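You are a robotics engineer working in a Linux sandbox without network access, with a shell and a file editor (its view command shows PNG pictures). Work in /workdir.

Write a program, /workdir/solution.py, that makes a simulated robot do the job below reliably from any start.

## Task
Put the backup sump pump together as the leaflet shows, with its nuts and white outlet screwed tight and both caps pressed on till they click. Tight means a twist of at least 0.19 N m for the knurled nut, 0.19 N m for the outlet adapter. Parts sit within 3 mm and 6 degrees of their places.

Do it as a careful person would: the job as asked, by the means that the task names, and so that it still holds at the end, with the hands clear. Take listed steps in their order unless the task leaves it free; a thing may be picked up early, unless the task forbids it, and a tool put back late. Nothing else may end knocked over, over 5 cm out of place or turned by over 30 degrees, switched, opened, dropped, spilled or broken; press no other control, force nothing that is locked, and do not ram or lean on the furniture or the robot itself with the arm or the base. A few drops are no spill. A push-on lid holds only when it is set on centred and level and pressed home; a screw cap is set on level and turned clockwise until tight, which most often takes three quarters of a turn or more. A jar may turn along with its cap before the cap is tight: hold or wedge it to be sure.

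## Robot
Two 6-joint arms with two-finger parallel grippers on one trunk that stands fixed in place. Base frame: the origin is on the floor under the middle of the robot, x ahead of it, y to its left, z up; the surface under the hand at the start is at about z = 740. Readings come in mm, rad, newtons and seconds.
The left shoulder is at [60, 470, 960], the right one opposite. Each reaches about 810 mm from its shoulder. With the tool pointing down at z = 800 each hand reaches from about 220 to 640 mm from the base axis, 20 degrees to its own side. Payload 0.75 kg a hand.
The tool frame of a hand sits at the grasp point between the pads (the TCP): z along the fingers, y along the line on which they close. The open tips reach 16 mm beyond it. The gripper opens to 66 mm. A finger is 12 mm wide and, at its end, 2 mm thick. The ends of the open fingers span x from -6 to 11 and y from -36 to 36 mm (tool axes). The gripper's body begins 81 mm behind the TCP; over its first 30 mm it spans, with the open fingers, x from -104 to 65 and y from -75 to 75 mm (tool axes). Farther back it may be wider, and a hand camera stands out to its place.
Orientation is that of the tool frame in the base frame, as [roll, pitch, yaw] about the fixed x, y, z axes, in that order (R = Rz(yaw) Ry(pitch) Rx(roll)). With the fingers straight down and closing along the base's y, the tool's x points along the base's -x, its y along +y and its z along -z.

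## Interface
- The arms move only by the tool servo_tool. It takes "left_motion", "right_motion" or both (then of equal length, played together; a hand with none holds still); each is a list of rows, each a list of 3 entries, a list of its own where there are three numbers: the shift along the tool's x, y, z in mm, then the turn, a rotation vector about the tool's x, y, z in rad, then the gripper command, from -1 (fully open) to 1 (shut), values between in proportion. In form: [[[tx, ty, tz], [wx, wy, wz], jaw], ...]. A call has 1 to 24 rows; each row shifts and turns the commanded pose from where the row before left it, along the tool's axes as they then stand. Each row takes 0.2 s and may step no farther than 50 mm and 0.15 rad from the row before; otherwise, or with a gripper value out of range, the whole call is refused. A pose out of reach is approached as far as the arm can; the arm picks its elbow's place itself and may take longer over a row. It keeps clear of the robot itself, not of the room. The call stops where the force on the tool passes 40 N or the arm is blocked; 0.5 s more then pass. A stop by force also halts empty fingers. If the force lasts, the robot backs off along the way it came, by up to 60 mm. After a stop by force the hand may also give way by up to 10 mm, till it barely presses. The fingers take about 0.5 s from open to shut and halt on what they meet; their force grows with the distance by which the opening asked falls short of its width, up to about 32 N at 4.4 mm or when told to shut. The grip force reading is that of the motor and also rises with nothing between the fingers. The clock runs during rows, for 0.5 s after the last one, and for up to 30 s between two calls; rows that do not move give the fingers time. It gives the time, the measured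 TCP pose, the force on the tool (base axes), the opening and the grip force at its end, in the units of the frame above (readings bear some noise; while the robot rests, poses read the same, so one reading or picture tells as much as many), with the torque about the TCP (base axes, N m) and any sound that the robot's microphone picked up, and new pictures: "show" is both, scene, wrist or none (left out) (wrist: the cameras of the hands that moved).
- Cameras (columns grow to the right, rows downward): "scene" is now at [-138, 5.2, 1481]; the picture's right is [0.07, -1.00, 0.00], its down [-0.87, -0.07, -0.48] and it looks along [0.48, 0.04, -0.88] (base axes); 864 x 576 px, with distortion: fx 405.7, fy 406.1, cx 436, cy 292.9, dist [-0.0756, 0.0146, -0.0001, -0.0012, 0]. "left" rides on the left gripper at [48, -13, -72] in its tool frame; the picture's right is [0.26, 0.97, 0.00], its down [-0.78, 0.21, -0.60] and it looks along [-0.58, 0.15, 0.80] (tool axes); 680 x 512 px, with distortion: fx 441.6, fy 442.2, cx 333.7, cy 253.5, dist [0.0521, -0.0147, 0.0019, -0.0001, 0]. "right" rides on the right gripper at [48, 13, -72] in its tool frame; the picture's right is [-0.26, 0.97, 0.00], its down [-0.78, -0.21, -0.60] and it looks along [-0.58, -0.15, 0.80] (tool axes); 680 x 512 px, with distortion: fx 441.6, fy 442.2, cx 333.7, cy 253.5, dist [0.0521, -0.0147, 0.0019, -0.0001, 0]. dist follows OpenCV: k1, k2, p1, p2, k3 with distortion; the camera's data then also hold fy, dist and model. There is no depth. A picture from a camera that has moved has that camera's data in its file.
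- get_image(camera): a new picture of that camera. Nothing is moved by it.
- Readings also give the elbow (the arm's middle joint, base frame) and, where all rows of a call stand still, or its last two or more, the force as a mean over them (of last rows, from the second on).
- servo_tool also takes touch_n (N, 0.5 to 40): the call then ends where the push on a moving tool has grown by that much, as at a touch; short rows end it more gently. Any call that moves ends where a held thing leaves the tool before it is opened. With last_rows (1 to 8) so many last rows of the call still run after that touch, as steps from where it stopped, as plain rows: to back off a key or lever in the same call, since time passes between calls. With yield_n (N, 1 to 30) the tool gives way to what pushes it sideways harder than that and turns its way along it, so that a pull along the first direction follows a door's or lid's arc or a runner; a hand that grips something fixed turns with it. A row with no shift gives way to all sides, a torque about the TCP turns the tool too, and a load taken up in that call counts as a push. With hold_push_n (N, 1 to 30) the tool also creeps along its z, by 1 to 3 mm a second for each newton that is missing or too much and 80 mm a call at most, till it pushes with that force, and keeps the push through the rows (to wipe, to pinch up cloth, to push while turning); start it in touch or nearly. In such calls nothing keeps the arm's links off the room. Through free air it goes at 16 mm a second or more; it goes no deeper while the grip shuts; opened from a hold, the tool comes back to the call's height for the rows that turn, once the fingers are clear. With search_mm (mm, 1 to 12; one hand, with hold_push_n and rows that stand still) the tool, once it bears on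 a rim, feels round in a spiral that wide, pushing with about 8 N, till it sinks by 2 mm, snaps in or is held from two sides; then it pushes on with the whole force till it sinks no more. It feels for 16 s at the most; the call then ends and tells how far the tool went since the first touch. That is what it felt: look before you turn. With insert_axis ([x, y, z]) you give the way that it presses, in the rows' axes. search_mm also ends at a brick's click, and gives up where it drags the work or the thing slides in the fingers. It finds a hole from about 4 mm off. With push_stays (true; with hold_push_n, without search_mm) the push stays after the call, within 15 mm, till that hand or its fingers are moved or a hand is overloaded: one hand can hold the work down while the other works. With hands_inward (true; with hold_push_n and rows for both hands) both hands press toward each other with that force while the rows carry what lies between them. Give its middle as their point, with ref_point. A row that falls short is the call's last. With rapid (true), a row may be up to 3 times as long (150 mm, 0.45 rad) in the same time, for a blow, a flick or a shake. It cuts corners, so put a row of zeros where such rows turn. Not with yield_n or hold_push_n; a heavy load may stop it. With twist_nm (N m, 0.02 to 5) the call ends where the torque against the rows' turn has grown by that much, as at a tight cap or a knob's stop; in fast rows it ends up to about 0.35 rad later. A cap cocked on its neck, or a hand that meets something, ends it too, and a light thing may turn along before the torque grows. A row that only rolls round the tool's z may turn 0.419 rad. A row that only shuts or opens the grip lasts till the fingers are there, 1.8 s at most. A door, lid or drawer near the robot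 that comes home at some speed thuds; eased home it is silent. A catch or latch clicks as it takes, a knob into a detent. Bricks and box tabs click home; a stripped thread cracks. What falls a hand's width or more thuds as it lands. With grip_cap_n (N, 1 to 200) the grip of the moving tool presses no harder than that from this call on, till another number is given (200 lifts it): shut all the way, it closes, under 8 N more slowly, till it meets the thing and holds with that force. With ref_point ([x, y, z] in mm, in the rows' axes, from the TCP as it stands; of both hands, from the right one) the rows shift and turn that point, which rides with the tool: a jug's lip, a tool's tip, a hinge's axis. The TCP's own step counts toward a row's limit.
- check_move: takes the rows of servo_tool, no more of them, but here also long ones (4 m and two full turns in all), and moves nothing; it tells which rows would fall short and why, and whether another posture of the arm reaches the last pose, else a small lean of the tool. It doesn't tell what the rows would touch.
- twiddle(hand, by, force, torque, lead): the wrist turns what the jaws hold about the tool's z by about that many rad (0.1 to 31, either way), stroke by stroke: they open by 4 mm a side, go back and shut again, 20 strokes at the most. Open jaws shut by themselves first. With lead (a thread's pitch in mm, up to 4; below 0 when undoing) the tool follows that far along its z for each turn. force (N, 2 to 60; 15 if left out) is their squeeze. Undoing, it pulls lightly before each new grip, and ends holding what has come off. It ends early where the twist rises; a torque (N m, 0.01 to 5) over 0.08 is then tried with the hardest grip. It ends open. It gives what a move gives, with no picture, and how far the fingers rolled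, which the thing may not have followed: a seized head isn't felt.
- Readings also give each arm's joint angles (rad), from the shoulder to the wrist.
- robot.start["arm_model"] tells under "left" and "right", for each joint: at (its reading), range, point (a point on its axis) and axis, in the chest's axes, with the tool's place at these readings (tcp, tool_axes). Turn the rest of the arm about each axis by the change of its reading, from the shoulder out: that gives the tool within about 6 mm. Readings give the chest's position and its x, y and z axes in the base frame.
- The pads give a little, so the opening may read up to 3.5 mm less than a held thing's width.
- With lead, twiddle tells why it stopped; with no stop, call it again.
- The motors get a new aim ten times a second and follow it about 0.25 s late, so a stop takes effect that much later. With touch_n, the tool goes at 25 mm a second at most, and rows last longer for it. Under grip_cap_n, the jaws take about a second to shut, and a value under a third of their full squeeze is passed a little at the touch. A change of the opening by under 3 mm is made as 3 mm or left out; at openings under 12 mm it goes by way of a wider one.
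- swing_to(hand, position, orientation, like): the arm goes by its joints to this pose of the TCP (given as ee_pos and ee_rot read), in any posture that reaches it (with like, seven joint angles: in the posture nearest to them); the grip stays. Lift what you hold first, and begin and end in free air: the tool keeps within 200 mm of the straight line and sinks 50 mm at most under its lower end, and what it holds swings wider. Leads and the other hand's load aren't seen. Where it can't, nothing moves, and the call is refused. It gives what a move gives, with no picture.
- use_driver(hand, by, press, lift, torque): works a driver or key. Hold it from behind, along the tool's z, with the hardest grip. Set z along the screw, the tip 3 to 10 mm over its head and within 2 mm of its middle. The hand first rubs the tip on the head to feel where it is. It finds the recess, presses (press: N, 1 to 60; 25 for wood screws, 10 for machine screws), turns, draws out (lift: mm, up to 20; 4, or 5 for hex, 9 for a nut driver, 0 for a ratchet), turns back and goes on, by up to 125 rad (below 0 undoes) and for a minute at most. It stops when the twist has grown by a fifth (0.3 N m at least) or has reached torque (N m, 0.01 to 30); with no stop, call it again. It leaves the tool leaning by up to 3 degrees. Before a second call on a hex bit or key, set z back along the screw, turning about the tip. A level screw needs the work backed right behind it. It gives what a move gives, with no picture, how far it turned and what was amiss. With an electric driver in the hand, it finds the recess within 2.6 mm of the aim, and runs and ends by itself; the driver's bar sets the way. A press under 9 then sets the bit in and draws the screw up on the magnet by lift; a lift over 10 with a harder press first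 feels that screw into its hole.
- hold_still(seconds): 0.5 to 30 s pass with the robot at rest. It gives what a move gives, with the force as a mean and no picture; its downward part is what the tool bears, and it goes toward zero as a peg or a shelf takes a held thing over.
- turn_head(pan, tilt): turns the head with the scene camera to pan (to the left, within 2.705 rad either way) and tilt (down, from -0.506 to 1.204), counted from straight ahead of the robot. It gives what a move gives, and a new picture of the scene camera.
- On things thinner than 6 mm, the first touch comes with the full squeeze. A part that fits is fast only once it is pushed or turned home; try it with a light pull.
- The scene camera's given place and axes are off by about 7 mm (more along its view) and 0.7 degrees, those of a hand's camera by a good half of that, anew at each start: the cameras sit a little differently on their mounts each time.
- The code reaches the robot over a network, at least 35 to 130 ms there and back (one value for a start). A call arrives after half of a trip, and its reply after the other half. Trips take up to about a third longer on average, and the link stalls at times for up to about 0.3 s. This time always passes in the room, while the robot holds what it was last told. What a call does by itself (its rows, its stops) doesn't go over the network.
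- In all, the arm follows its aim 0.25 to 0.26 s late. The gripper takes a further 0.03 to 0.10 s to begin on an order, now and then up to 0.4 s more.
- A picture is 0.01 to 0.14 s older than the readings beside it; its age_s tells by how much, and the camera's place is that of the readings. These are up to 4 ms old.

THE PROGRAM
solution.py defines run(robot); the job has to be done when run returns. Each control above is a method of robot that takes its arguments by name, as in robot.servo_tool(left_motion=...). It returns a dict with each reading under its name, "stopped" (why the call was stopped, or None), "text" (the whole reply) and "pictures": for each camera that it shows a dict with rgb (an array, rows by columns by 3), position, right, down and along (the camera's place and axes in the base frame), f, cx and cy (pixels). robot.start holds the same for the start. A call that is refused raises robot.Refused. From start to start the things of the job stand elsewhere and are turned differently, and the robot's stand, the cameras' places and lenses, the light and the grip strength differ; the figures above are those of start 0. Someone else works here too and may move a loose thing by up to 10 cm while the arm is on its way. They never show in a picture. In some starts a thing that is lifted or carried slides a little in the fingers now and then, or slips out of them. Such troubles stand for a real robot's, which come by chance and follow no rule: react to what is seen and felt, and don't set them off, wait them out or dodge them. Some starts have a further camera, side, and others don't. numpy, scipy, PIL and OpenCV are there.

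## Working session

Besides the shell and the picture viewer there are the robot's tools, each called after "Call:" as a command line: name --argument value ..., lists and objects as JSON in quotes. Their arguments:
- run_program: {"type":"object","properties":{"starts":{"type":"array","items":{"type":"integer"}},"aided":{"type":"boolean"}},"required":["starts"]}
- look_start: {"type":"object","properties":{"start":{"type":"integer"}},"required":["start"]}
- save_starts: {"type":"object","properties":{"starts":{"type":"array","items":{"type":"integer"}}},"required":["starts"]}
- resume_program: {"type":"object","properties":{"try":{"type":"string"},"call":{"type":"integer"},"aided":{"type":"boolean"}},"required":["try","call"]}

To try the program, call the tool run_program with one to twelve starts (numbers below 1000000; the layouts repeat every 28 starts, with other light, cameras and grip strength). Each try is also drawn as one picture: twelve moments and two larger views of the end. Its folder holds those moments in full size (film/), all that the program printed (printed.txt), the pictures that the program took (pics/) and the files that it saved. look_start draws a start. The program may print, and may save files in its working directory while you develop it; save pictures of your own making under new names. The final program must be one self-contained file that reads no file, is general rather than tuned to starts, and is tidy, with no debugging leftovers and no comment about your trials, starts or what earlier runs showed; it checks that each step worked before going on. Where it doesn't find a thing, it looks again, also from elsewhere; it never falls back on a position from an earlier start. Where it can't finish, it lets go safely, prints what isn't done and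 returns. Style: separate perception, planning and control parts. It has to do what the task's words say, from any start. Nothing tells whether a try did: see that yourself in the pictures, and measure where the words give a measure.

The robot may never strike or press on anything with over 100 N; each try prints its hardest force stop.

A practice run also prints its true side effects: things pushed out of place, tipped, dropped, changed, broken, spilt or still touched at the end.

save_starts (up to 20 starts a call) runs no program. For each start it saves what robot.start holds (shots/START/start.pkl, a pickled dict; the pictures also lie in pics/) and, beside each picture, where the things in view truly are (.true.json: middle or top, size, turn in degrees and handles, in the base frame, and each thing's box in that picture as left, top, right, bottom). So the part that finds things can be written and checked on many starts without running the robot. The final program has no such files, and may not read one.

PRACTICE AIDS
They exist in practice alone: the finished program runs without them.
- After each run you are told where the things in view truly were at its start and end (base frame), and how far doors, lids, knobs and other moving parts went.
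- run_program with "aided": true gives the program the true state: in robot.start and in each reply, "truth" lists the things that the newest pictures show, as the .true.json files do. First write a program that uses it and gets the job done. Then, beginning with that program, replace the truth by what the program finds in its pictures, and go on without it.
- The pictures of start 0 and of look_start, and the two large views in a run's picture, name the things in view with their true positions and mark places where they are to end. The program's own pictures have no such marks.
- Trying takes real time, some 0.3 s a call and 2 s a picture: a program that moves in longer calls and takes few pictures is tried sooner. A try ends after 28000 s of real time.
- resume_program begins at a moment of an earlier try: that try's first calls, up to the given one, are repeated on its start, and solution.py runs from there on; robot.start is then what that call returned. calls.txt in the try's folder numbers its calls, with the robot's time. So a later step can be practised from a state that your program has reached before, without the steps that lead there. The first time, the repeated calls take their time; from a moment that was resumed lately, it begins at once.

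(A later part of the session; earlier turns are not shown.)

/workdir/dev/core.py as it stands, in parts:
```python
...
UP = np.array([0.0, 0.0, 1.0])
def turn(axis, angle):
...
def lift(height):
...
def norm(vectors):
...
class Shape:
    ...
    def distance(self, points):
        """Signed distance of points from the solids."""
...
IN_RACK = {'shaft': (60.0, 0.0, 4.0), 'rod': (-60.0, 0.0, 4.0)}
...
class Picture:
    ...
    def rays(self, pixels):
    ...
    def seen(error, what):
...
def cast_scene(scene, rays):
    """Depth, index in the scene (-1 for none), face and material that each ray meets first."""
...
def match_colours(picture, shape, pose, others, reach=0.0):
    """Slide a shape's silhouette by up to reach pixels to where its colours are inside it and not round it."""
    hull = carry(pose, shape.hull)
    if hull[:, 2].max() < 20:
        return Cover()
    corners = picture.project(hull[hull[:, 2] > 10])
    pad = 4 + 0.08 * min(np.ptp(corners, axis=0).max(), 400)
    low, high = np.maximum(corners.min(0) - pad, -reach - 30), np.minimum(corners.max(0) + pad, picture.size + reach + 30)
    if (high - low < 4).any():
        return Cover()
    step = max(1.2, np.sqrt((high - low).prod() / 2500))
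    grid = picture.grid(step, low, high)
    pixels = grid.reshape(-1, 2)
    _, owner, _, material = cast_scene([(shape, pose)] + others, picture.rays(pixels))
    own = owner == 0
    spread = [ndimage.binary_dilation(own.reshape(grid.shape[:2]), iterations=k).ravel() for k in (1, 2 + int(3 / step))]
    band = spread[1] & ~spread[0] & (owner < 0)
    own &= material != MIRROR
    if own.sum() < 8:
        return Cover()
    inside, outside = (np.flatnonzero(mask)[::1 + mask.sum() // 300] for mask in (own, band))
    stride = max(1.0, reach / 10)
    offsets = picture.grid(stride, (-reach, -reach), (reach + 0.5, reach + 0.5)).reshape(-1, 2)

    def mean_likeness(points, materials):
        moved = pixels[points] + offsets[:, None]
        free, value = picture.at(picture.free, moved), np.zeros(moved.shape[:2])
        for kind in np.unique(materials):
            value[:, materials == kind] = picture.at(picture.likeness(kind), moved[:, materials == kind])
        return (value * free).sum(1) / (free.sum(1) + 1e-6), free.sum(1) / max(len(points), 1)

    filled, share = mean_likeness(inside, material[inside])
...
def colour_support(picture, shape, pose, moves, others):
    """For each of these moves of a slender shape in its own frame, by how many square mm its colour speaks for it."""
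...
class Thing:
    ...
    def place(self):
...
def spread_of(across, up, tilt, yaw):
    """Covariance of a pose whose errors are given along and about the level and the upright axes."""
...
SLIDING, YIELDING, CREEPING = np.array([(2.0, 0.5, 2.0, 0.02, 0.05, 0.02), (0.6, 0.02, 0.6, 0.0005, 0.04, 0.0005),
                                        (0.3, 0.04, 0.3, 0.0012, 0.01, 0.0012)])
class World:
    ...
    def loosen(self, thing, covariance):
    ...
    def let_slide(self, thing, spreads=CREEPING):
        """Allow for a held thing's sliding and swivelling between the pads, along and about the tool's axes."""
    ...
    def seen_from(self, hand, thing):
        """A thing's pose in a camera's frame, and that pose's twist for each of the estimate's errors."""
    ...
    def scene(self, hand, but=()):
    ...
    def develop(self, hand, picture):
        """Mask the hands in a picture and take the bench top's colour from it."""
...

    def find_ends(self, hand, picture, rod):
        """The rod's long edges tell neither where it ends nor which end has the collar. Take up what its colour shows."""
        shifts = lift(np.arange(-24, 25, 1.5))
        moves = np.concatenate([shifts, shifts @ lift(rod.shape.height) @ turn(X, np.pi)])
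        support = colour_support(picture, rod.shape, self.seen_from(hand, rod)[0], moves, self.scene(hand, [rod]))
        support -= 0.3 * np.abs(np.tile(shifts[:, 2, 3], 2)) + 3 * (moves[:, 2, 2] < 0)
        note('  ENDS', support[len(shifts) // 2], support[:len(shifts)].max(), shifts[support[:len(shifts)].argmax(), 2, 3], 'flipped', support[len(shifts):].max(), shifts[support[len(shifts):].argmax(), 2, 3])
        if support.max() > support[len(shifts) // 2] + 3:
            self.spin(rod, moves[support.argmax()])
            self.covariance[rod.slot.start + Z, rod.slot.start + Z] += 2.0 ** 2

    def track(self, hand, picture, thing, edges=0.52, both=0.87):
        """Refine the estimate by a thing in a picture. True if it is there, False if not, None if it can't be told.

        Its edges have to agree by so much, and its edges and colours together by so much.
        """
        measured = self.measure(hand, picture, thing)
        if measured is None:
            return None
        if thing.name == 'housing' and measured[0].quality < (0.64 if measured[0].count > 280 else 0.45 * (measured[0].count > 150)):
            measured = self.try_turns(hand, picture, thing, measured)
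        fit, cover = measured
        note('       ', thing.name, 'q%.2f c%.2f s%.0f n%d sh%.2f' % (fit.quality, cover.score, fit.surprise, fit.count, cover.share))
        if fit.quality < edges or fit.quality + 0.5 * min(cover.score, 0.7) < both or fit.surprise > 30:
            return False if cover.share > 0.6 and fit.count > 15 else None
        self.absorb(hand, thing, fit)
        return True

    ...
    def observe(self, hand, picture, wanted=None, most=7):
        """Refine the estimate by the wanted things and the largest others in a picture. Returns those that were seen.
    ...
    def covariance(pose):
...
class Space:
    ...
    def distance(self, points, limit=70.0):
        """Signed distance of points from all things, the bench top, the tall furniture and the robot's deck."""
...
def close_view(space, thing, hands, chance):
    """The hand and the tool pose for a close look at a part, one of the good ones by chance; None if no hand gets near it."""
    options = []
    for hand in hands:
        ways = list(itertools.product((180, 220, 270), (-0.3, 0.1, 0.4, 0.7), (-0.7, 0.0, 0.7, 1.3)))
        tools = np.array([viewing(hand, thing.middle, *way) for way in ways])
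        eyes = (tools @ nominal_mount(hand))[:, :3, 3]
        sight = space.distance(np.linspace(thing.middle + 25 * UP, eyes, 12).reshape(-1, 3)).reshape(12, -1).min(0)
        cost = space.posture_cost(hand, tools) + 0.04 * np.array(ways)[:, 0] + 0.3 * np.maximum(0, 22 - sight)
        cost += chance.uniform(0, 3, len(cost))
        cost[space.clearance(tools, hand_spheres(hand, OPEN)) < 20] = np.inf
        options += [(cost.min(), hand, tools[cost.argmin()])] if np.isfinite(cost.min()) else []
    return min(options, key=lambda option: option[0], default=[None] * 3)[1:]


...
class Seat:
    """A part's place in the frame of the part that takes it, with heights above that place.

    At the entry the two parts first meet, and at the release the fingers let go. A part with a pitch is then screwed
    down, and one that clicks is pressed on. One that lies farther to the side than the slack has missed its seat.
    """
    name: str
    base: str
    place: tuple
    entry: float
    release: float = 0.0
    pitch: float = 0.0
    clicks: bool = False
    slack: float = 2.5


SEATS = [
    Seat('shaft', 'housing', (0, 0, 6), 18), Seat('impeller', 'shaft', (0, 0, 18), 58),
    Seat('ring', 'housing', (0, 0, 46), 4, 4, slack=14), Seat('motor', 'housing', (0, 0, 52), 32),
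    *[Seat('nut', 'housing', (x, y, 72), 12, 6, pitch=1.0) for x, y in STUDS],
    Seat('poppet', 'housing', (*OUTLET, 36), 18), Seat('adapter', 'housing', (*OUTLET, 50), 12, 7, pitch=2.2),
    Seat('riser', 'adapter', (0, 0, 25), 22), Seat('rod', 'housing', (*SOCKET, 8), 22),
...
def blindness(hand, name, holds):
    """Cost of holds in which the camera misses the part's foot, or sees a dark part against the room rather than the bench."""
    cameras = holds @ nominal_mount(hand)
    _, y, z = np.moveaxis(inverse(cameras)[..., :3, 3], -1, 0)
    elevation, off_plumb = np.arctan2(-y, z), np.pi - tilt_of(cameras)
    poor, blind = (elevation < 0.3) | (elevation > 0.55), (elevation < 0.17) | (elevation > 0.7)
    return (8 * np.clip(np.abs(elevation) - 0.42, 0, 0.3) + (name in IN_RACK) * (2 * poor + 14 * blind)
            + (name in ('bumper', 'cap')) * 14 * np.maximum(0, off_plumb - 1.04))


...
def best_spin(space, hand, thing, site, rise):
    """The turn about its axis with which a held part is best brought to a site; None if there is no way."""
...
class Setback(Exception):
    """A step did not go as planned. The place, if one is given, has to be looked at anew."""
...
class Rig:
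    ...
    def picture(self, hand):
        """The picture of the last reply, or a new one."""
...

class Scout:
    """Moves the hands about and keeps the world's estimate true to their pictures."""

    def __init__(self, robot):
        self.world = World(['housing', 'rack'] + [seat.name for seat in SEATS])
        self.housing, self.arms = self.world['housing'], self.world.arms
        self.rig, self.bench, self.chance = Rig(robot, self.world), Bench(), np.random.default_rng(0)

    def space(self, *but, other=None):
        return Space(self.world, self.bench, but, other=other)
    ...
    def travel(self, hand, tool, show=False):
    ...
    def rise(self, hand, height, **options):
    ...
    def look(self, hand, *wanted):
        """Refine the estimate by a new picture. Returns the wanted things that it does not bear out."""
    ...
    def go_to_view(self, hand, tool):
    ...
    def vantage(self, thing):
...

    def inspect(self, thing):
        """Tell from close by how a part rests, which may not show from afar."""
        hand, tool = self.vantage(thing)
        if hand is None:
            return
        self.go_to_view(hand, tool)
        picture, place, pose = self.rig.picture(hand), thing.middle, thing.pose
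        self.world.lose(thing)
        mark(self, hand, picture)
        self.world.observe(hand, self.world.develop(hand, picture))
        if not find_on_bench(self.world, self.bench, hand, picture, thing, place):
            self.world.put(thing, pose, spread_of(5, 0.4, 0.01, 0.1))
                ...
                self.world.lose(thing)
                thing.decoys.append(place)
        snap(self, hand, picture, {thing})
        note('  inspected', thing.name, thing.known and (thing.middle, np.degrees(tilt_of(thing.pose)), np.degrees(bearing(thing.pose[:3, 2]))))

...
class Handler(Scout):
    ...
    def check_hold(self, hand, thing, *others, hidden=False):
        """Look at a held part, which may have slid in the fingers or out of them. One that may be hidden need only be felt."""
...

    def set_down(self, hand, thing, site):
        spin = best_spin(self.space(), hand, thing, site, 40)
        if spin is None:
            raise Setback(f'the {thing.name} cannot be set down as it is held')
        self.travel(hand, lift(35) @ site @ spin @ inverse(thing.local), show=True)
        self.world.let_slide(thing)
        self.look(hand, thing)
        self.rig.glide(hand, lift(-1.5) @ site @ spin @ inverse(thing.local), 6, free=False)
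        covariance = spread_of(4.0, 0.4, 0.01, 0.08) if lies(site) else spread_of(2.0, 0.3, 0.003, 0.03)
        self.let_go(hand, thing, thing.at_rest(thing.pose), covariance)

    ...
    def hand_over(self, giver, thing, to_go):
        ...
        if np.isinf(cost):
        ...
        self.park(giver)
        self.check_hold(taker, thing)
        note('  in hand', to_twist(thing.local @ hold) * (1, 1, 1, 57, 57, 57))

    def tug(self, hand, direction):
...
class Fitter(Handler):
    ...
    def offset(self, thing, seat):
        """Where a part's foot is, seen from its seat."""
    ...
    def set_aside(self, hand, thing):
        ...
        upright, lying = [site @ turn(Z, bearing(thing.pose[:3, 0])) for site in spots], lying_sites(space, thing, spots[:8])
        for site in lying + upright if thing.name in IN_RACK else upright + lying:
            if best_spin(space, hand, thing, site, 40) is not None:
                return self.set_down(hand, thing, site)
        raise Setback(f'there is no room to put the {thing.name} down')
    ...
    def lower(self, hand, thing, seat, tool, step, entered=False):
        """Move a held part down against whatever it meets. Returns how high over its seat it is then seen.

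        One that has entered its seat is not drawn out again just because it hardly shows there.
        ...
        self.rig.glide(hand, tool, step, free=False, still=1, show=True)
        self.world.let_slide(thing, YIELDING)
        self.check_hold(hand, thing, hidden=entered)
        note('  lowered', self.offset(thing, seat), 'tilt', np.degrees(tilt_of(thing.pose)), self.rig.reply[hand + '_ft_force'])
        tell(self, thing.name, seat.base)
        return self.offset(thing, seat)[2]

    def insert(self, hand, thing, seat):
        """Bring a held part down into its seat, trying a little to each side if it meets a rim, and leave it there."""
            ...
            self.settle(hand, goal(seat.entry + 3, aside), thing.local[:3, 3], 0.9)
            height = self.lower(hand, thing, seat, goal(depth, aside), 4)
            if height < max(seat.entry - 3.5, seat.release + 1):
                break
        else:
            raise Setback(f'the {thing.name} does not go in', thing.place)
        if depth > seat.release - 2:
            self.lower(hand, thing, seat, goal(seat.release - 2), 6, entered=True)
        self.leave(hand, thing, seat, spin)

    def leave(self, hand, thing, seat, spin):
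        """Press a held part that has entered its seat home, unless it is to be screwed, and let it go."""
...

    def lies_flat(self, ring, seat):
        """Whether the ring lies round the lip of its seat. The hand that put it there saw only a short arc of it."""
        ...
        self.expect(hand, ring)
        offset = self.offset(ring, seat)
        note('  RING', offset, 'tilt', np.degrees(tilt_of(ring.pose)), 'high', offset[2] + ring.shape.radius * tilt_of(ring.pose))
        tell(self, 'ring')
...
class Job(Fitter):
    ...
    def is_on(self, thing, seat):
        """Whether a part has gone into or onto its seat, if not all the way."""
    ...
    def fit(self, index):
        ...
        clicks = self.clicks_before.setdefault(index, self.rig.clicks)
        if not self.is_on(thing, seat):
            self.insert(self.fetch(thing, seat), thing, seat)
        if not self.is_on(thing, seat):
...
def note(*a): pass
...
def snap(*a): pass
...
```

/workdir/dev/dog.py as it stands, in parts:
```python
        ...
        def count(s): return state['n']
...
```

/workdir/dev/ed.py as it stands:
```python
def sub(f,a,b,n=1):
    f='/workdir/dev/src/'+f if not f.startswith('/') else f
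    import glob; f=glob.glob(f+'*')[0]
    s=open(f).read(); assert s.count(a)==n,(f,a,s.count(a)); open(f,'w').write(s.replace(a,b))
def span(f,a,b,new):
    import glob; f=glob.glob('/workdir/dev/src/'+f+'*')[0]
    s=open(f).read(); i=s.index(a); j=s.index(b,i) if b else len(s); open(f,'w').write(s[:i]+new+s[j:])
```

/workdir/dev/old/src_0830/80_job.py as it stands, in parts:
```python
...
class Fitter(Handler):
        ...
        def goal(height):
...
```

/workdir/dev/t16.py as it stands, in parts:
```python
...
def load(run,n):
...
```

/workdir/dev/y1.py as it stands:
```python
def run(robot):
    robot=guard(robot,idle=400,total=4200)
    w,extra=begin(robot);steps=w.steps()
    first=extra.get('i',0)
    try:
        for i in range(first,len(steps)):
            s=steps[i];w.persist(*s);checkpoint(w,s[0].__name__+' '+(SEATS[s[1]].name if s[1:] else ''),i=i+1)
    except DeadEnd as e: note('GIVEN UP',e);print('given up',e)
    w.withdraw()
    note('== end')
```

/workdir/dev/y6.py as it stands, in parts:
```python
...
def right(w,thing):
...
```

```bash
cd /workdir/dev; cat > /tmp/e2.py <<'EOF'
from ed import *
span('40','    def find_ends(self','    def track(self','''    def find_ends(self, hand, picture, rod):
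        """The rod's long edges tell neither where it ends nor which end has the collar. True if its colour sets that right."""
        steps, pose, others = np.arange(-24, 25, 1.5), self.seen_from(hand, rod)[0], self.scene(hand, [rod])
        slid, swapped = lift(steps), lift(steps + rod.shape.height) @ turn(X, np.pi)
        for_slid, for_swapped = (colour_support(picture, rod.shape, pose, moves, others) - 0.3 * np.abs(steps) for moves in (slid, swapped))
        note('  ENDS', for_slid[len(steps) // 2], for_slid.max(), steps[for_slid.argmax()], 'flipped', for_swapped.max(), steps[for_swapped.argmax()])
        if for_swapped.max() > for_slid.max() + 6:
            self.spin(rod, swapped[for_swapped.argmax()])
        elif for_slid.max() > for_slid[len(steps) // 2] + 20:
            self.spin(rod, slid[for_slid.argmax()])
        else:
            return False
        self.covariance[rod.slot.start + Z, rod.slot.start + Z] += 2.5 ** 2
        return True

''')
# discriminative colours
sub('30','''    inside, outside = (np.flatnonzero(mask)[::1 + mask.sum() // 300] for mask in (own, band))
''','''    inside, outside = (np.flatnonzero(mask)[::1 + mask.sum() // 300] for mask in (own, band))
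    telling = material[inside] != cast_scene(others, picture.rays(pixels[inside]))[3]
    inside = inside[telling] if telling.sum() > 20 else inside
''')
sub('30','''    """Slide a shape's silhouette by up to reach pixels to where its colours are inside it and not round it."""''',
'''    """Slide a shape's silhouette by up to reach pixels to where its colours are inside it and not round it.

    Pixels that would look the same without the shape don't count.
    """''')
sub('70','''    def inspect(self, thing):''','''    def check_ends(self, hand, thing):
        if thing.name == 'rod' and self.world.find_ends(hand, self.world.develop(hand, self.rig.picture(hand)), thing):
            self.look(hand, thing)

    def inspect(self, thing):''')
sub('70','''        snap(self, hand, picture, {thing})
        note('  inspected\'''','''        snap(self, hand, picture, {thing})
        if thing.known and thing.fallen:
            self.check_ends(hand, thing)
        note('  inspected\'''')
sub('70','''        self.check_hold(taker, thing)
''','''        self.check_hold(taker, thing)
        self.check_ends(taker, thing)
''')
span('70','    def set_down(self','        self.travel(hand, lift(35) @ site @ spin','''    def set_down(self, hand, thing, site):
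        """Put a held part on the bench, or let it go just above if the fingertips stand out below it."""
        for site in lift(DROPS) @ site:
            spin = best_spin(self.space(), hand, thing, site, 40)
            if spin is not None:
                break
        else:
            raise Setback(f'the {thing.name} cannot be set down as it is held')
''')
sub('70','''class Scout:
''','''DROPS = np.array([0, 4, 8, 14])


class Scout:
''')
sub('80','''        for site in lying + upright if thing.name in IN_RACK else upright + lying:
            if best_spin(space, hand, thing, site, 40) is not None:
''','''        for drop, site in itertools.product(DROPS, lying + upright if thing.name in IN_RACK else upright + lying):
            if best_spin(space, hand, thing, lift(drop) @ site, 40) is not None:
''')
# insert
sub('80','''        """Move a held part down against whatever it meets. Returns how high over its seat it is then seen.
''','''        """Move a held part down against whatever it meets. Returns whether it is then seen to have gone in.
''')
sub('80','''        self.world.let_slide(thing, YIELDING)
        self.check_hold(hand, thing, hidden=entered)
''','''        self.world.let_slide(thing, YIELDING)
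        if seat.base in IN_RACK:
            self.world.loosen(self.world[seat.base], spread_of(0, 0, 0.006, 0))
        self.check_hold(hand, thing, hidden=entered)
''')
sub('80','''        return self.offset(thing, seat)[2]

    def insert''','''        return seat.admits(self.offset(thing, seat))

    def insert''')
sub('80','''            height = self.lower(hand, thing, seat, goal(depth, aside), 4)
            if height < max(seat.entry - 3.5, seat.release + 1):
                break
        else:
            raise Setback(f'the {thing.name} does not go in', thing.place)
        if depth > seat.release - 2:
            self.lower(hand, thing, seat, goal(seat.release - 2), 6, entered=True)
        self.leave(hand, thing, seat, spin)
''','''            if self.lower(hand, thing, seat, goal(depth, aside), 4):
                if depth == seat.release - 2 or self.lower(hand, thing, seat, goal(seat.release - 2), 6, entered=True):
                    return self.leave(hand, thing, seat, spin)
                self.rise(hand, seat.entry + 8 - self.offset(thing, seat)[2], step=8)
        raise Setback(f'the {thing.name} does not go in', thing.place)
''')
sub('50','''    slack: float = 2.5

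''','''    slack: float = 2.5

    def admits(self, offset):
        """Whether a held part whose foot is seen at this offset from the seat has got past the entry."""
        down = offset[2] < self.release + 3
        return offset[2] < max(self.entry - 3.5, self.release + 1) and norm(offset[:2]) < self.slack + (4 if down else 1)

''')
sub('50','''(elevation < 0.3) | (elevation > 0.55), (elevation < 0.17) | (elevation > 0.7)''','''(elevation < 0.3) | (elevation > 0.47), (elevation < 0.17) | (elevation > 0.58)''')
sub('50','''(name in ('bumper', 'cap')) * 14 * np.maximum(0, off_plumb - 1.04))''','''(name in ('bumper', 'cap')) * 45 * np.maximum(0, off_plumb - 1.1))''')
sub('50','''sight = space.distance(np.linspace(thing.middle + 25 * UP, eyes, 12).reshape(-1, 3)).reshape(12, -1).min(0)''','''sight = space.distance(np.linspace(thing.middle + 25 * UP, eyes, 12).reshape(-1, 3)).reshape(12, -1)[1:].min(0)''')
# second look
span('80','    def lies_flat(self','        offset = self.offset(ring, seat)\n        note','''    def look_closely(self, thing):
        """Take the pose of a part on or near its seat anew, from a good place. False if it does not show from there."""
        hand, tool = self.vantage(thing)
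        if hand is None:
            return False
        self.go_to_view(hand, tool)
        self.world.loosen(thing, spread_of(3.0, 2.0, 0.04, 0))
        return not self.look(hand, thing)

    def lies_flat(self, ring, seat):
        """Whether the ring lies round the lip of its seat. The hand that put it there saw only a short arc of it."""
        if not self.look_closely(ring):
            raise Setback('the ring is not seen where it should be', ring.place)
''')
sub('80','''        if not self.is_on(thing, seat):
            self.insert(''','''        if thing.carrier is self.world[seat.base] and not self.look_closely(thing) and thing.misses:
            raise Setback(f'the {thing.name} is not seen on its seat', thing.place)
        if not self.is_on(thing, seat):
            self.insert(''')
EOF
PYTHONPATH=. python /tmp/e2.py && python build.py; cat t18.py; cat > t31.py <<'EOF'
# tracking verdicts on saved pictures
from t16 import *
import sys
run=sys.argv[1];name=sys.argv[2]
core.note=lambda *a: print('    ',*a) if len(a)>1 and a[1]==name else None
for n in map(int,sys.argv[3:]):
    W,hand,pic,T=load(run,n);th=W[name]
    if th.in_hand: W.let_slide(th)
    s=W.observe(hand,pic,[th]);print(n,th in s,th.local is not None and th.local[:3,3],[name_ for name_ in [t.name for t in s]])
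EOF
python t31.py 054_start1016 bumper 272 273 274 275; python t31.py 054_start1011 rod 180 181 182 206 207 208
```

```text
"""Offline walk through the plans of all layouts."""
from vis import *
import core,maps
def world_of(s):
    w=World(['housing','rack']+[t.name for t in SEATS]);T=[t for t in true_things(s) if t['name'] in SHORT];used=set()
    for t in T:
        th=next(x for x in w.things if x.name==SHORT[t['name']] and not x.known);w.put(th,true_pose(t),np.eye(6))
    sh=w['shaft'].place;w.put(w['rack'],shift((sh[0],sh[1]-60,740))@turn(Z,np.pi/2),np.eye(6))
    for k,th in enumerate(w.things):
        if not th.known: w.put(th,shift((sh[0]+60,330+40*(k%3),740)),np.eye(6));print('   (made up',th.name,')')
    for h,a in w.arms.items(): a.joints=a.readings_for(shift((250,370*SIDE[h],1040))@pointing(-.5*SIDE[h],0))[0]
    b=Bench();x,y=b.points[...,0],b.points[...,1];b.views+=1;b.votes+=(x>sh[0]-340)&(x<sh[0]+195)&(y>-520)&(y<680);b.update(w)
    return w,b
if __name__=='__main__':
  ims=[]
  for s in [int(a) for a in sys.argv[2:]] or range(28):
    w,b=world_of(s);H=w['housing'];t0=time.time();log='';P0=H.place.copy();moved=[]
    for k in range(20):
        tugs,blockers=plan_drag(w,b)
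        if not tugs: break
        if blockers:
            leg=plan_clearing(w,b,blockers[0],tugs);log+=' [%s %s %.1f]'%(blockers[0].name,leg.hand,leg.cost)
            if np.isinf(leg.cost): break
            moved.append((blockers[0].place.copy(),leg.site[:3,3]));w.put(blockers[0],leg.site,np.eye(6));continue
        hand,u,pose=tugs[0];hold=plan_tug(Space(w,b),hand,u);log+=' '+hand[0]+('%d'%np.degrees(bearing(u))) +('!' if hold is None else '')
        w.put(H,pose,np.eye(6))
    print(s,P0[:2].round(),'->',H.place[:2].round(),log,'%.1fs'%(time.time()-t0))
    def ex(im):
        for x,y,i,o,lo,hi in H.shape.solids: cv2.circle(im,maps.px(spot(H.pose,(x,y,0))),max(2,int(o*maps.S)),(200,0,200),1,cv2.LINE_AA)
        for a,c in moved: cv2.arrowedLine(im,maps.px(a),maps.px(c),(200,0,200),1,cv2.LINE_AA)
    ims.append(maps.draw(s,ex))
    if sys.argv[1]=='all':
        out='    ';t0=time.time()
        for seat,th in zip(SEATS,w.things[2:]):
            site=w[seat.base].pose@shift(seat.place);out+=' '+seat.name[:3]+':'
            for k in range(4):
                leg=plan_route(Space(w,b),th,site@lift(seat.release),seat.entry+25-seat.release)
                hi=leg.cost>21 and find_hindrance(w,b,th,site@lift(seat.release),seat.entry+25-seat.release,leg.cost)
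                if hi:
                    out+="{%s %.0f}"%(hi.name,leg.cost)
                    res=[(SHAPES['motor'],shift((*th.middle[:2],TABLE)))]
                    if hi.name=="rod": l=plan_righting(Space(w,b,extra=res),hi,delivery_costs(Space(w,b),hi,H.pose@shift((*SOCKET,8)),47),lay=True)
                    else: l=plan_removal(w,b,hi,res,np.argmin(reach_to(hi.place)))
                    out+="{%s %s %.0f}"%(l.hand,l.to,l.cost)
                    if np.isfinite(l.cost): out+='{lean%.0f q%s at %s}'%(np.degrees(np.pi-tilt_of(l.hold)),w.arms[l.hand].readings_for(hi.pose@l.hold)[0],l.site[:2,3].round());w.put(hi,l.site,np.eye(6));continue
                if np.isinf(leg.cost): out+='INF!!';break
                out+='%s%d%s'%(leg.hand[0],np.degrees(np.pi-tilt_of(leg.hold)),{'goal':'=','bench':'>','hand':'H'}[leg.to])
                if leg.to!='bench': out+='%.0f'%leg.cost;break
                w.put(th,leg.site,np.eye(6))
            w.put(th,site,np.eye(6),w[seat.base])
            if seat.pitch:
                c,h,holds=plan_stroke(Space(w,b,[th]),th.name,site@lift(2));out+='(%s)'%('NONE!!' if h is None else '%s%d/%d'%(h[0],5*len(holds)-5,np.degrees(np.pi-tilt_of(holds[0]))))
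        print(out,'%.0fs'%(time.time()-t0))
  while len(ims)%3: ims.append(ims[0]*0)
  cv2.imwrite('/workdir/view/a.png',np.vstack([np.hstack(ims[i:i+3]) for i in range(0,len(ims),3)]))
             bumper q0.22 c0.03 s12 n67 sh1.00
272 False [-0. -0. 22.] ['motor', 'housing', 'rod']
             bumper q0.65 c0.01 s10 n18 sh1.00
273 False [-0. -0. 22.] ['motor', 'housing', 'nut']
             bumper q0.50 c0.04 s0 n18 sh1.00
274 False [ 0.28  0.06 13.54] ['motor', 'adapter', 'ring', 'float', 'housing', 'rod']
275 False [ 4.04  0.69 21.64] ['float', 'rack']
             rod q0.79 c0.80 s0 n44 sh0.34
180 True [-33.72  -0.28  41.34] ['housing', 'riser', 'rod', 'adapter', 'nut', 'motor']
             rod q0.73 c0.83 s2 n60 sh0.30
181 True [-33.19  -0.17  40.67] ['motor', 'riser', 'nut', 'rod', 'housing', 'adapter']
             rod q0.65 c0.74 s8 n75 sh0.31
182 True [-37.01  -0.54  44.41] ['motor', 'adapter', 'nut', 'riser', 'housing', 'rod']
             rod q0.58 c0.58 s29 n74 sh0.80
206 False [-70.78  -0.09  22.85] ['bumper', 'riser', 'rack', 'housing', 'adapter']
             rod q0.54 c0.53 s2 n97 sh0.67
             rod q0.54 c0.53 s2 n97 sh0.67
             rod q0.54 c0.53 s2 n97 sh0.67
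207 False [-70.61   1.43  17.31] ['adapter', 'bumper', 'rack', 'riser', 'housing']
             rod q0.65 c0.53 s0 n141 sh0.68
208 True [-82.21   1.69  17.72] ['riser', 'adapter', 'rod', 'float', 'rack', 'bumper', 'housing']
```

```bash
cd /workdir/dev; nproc; cat build.py; (OMP_NUM_THREADS=1 python t18.py all $(seq 0 13) > /tmp/p1.txt 2>&1 & OMP_NUM_THREADS=1 python t18.py all $(seq 14 27) > /tmp/p2.txt 2>&1; wait); cat /tmp/p1.txt /tmp/p2.txt | grep -v '^[0-9]' | grep -v made | sed -E 's/ (imp|rin|mot|nut|pop|ada):[^ ]*//g'
```

```text
2
"""python build.py [devscript|-]: joins src/*.py. With a dev script, that and devlib are appended to ../solution.py; '-' writes the final file."""
import sys,glob,re
txt=''.join(open(f).read() for f in sorted(glob.glob('/workdir/dev/src/*.py')))
open('/workdir/dev/core.py','w').write(txt+'\n\ndef note(*a): pass\ndef wrap(a): return (a+np.pi)%(2*np.pi)-np.pi\ndef snap(*a): pass\ndef mark(*a): pass\ndef tell(*a): pass\ndef hear(*a): pass\ndef drive_log(*a): pass\n')
if len(sys.argv)>1:
    if sys.argv[1]=='-': txt=''.join(l for l in txt.splitlines(True) if not re.match(r'\s*(note|snap|tell|mark)\(',l) and not l.rstrip().endswith('# dev'))
    else: txt+='\n\n'+open('/workdir/dev/devlib.py').read()+'\n\n'+open(sys.argv[1]).read()
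    open('/workdir/solution.py','w').write(txt)
     sha:r18=1 ris:r44=3 rod:r0=0 bum:r27=4 flo:r0=0 cap:l10=1 sto:r0=0 2s
     sha:r27=5 ris:r10=1 rod:r75H12 bum:l14=4 flo:l0=0 cap:l44=6 sto:l29=3 5s
     sha:r44H15 ris:r18=3 rod:r75H12 bum:l14=4 flo:r0>l0=0 cap:l0=1 sto:r0>l0=0 6s
     sha:r27=4 ris:r0=0 rod:r75H13 bum:r0>l27=3 flo:r18>l0=0 cap:l0=1 sto:l14=1 5s
     sha:r44H15 ris:r44=3 rod:r75H13 bum:r0>l27=3 flo:r0>l0=0 cap:l0=1 sto:l27=2 5s
     sha:r44H15 ris:l18=1 rod:r75H12 bum:r0>l27=3 flo:r0>l0=0 cap:l27=3 sto:l34=3 6s
     sha:r63H15 inf}{right bench 23}{lean55 q[ 0.67  0.97  1.07 -1.11  1.01  1.78] at [ 436. -154.]}r34>l0=2 ris:r0>l0=0 rod:r85H14 bum:l27=3 flo:r27=2 cap:l0=1 sto:l18=1 15s
     sha:r44H15 ris:r18=1 rod:r75H12 bum:r27>l14=4 flo:r0>l0=0 cap:l0=1 sto:l34=3 6s
     sha:r44H17 ris:r27=2 rod:r75H13 bum:l40>l27=3 flo:r0>l0=0 cap:l0=1 sto:l10=1 5s
     sha:r44H15 ris:r0>l0=0 rod:r44H14 bum:r27=3 flo:r27=2 cap:l0=1 sto:l18=1 6s
     sha:r34=5 ris:l18=1 rod:r75H13 bum:l14=4 flo:r0>l10=1 cap:l44=9 sto:r18>l0=0 5s
     sha:r63H17 ris:l27=2 rod:r75H12 bum:r27>l27=3 flo:r0>l0=0 cap:l0=1 sto:r0>l0=0 6s
     sha:r63H15 ris:r0>l0=0 rod:r44H15 bum:r27=3 flo:l27=1 cap:l29=4 sto:l18=2 6s
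     sha:r10=1 ris:r10=1 rod:r75H12 bum:r44=6 flo:r34=2 cap:l0=1 sto:r34=3 4s
     sha:r27=4 ris:r34=3 rod:r75H12 bum:l14=4 flo:r10>l0=0 cap:l0=1 sto:r0>l0=0 5s
     sha:r44=20 ris:r18=1 rod:r75H12 bum:l27=3 flo:r18>l0=0 cap:l0=1 sto:r0>l0=0 5s
     sha:r18=1 ris:r0=0 rod:r75H12 bum:r40>l44=5 flo:r29>l27=4 cap:l44=9 sto:l0=0 5s
     sha:r34=5 ris:r10=1 rod:r75H12 bum:r40>l27=3 flo:r10>l18=1 cap:l0=1 sto:r0>l0=0 5s
     sha:r44H15 ris:r29=2 rod:r75H12 bum:l14=4 flo:r40>l0=0 cap:l0=1 sto:l0=0 6s
     sha:r34=6 ris:r18=1 rod:r75H13 bum:r0>l27=3 flo:r0>l0=0 cap:l0=1 sto:l0=0 5s
     sha:r44H15 24}{right bench 20}{lean65 q[ 0.65  1.08  0.96 -1.23  1.27  1.96] at [ 344. -382.]}r34=4 ris:r29=2 rod:r85H11 bum:r0>l27=3 flo:r10>l0=0 cap:l29=4 sto:l0=0 12s
     sha:r44H15 ris:r29=2 rod:r75H12 bum:l44=5 flo:r0>l0=0 cap:l10=2 sto:r0>l0=0 6s
     sha:r54H24 inf}{right bench 21}{lean45 q[ 0.54  1.    0.9  -0.79  0.8   1.24] at [ 496. -112.]}r48=9 ris:r44=3 rod:r85H11 bum:r18>l27=3 flo:r10>l27=2 cap:l29=4 sto:l18=2 12s
     sha:r63H16 ris:l18=1 rod:r75H12 bum:l44=4 flo:r10>l0=0 cap:l0=1 sto:r27>l0=0 6s
     sha:r34=6 ris:r0>l10=0 rod:r14=5 bum:r27=3 flo:r27=2 cap:l0=1 sto:r27=2 3s
     sha:r34=5 ris:r14=1 rod:r75H12 bum:r34>l27=3 flo:r40>l0=0 cap:l0=1 sto:r0>l0=0 5s
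     sha:r34=5 ris:r10=0 rod:r75H12 bum:r34>l27=3 flo:r0>l18=1 cap:l0=1 sto:r0>l0=0 6s
     sha:r44H15 ris:r29=3 rod:r75H12 bum:r10>l27=3 flo:r0>l0=0 cap:l18=2 sto:r0>l0=0 6s
```

```bash
cd /workdir/dev; python build.py y1.py
```

```text
(no output)
```

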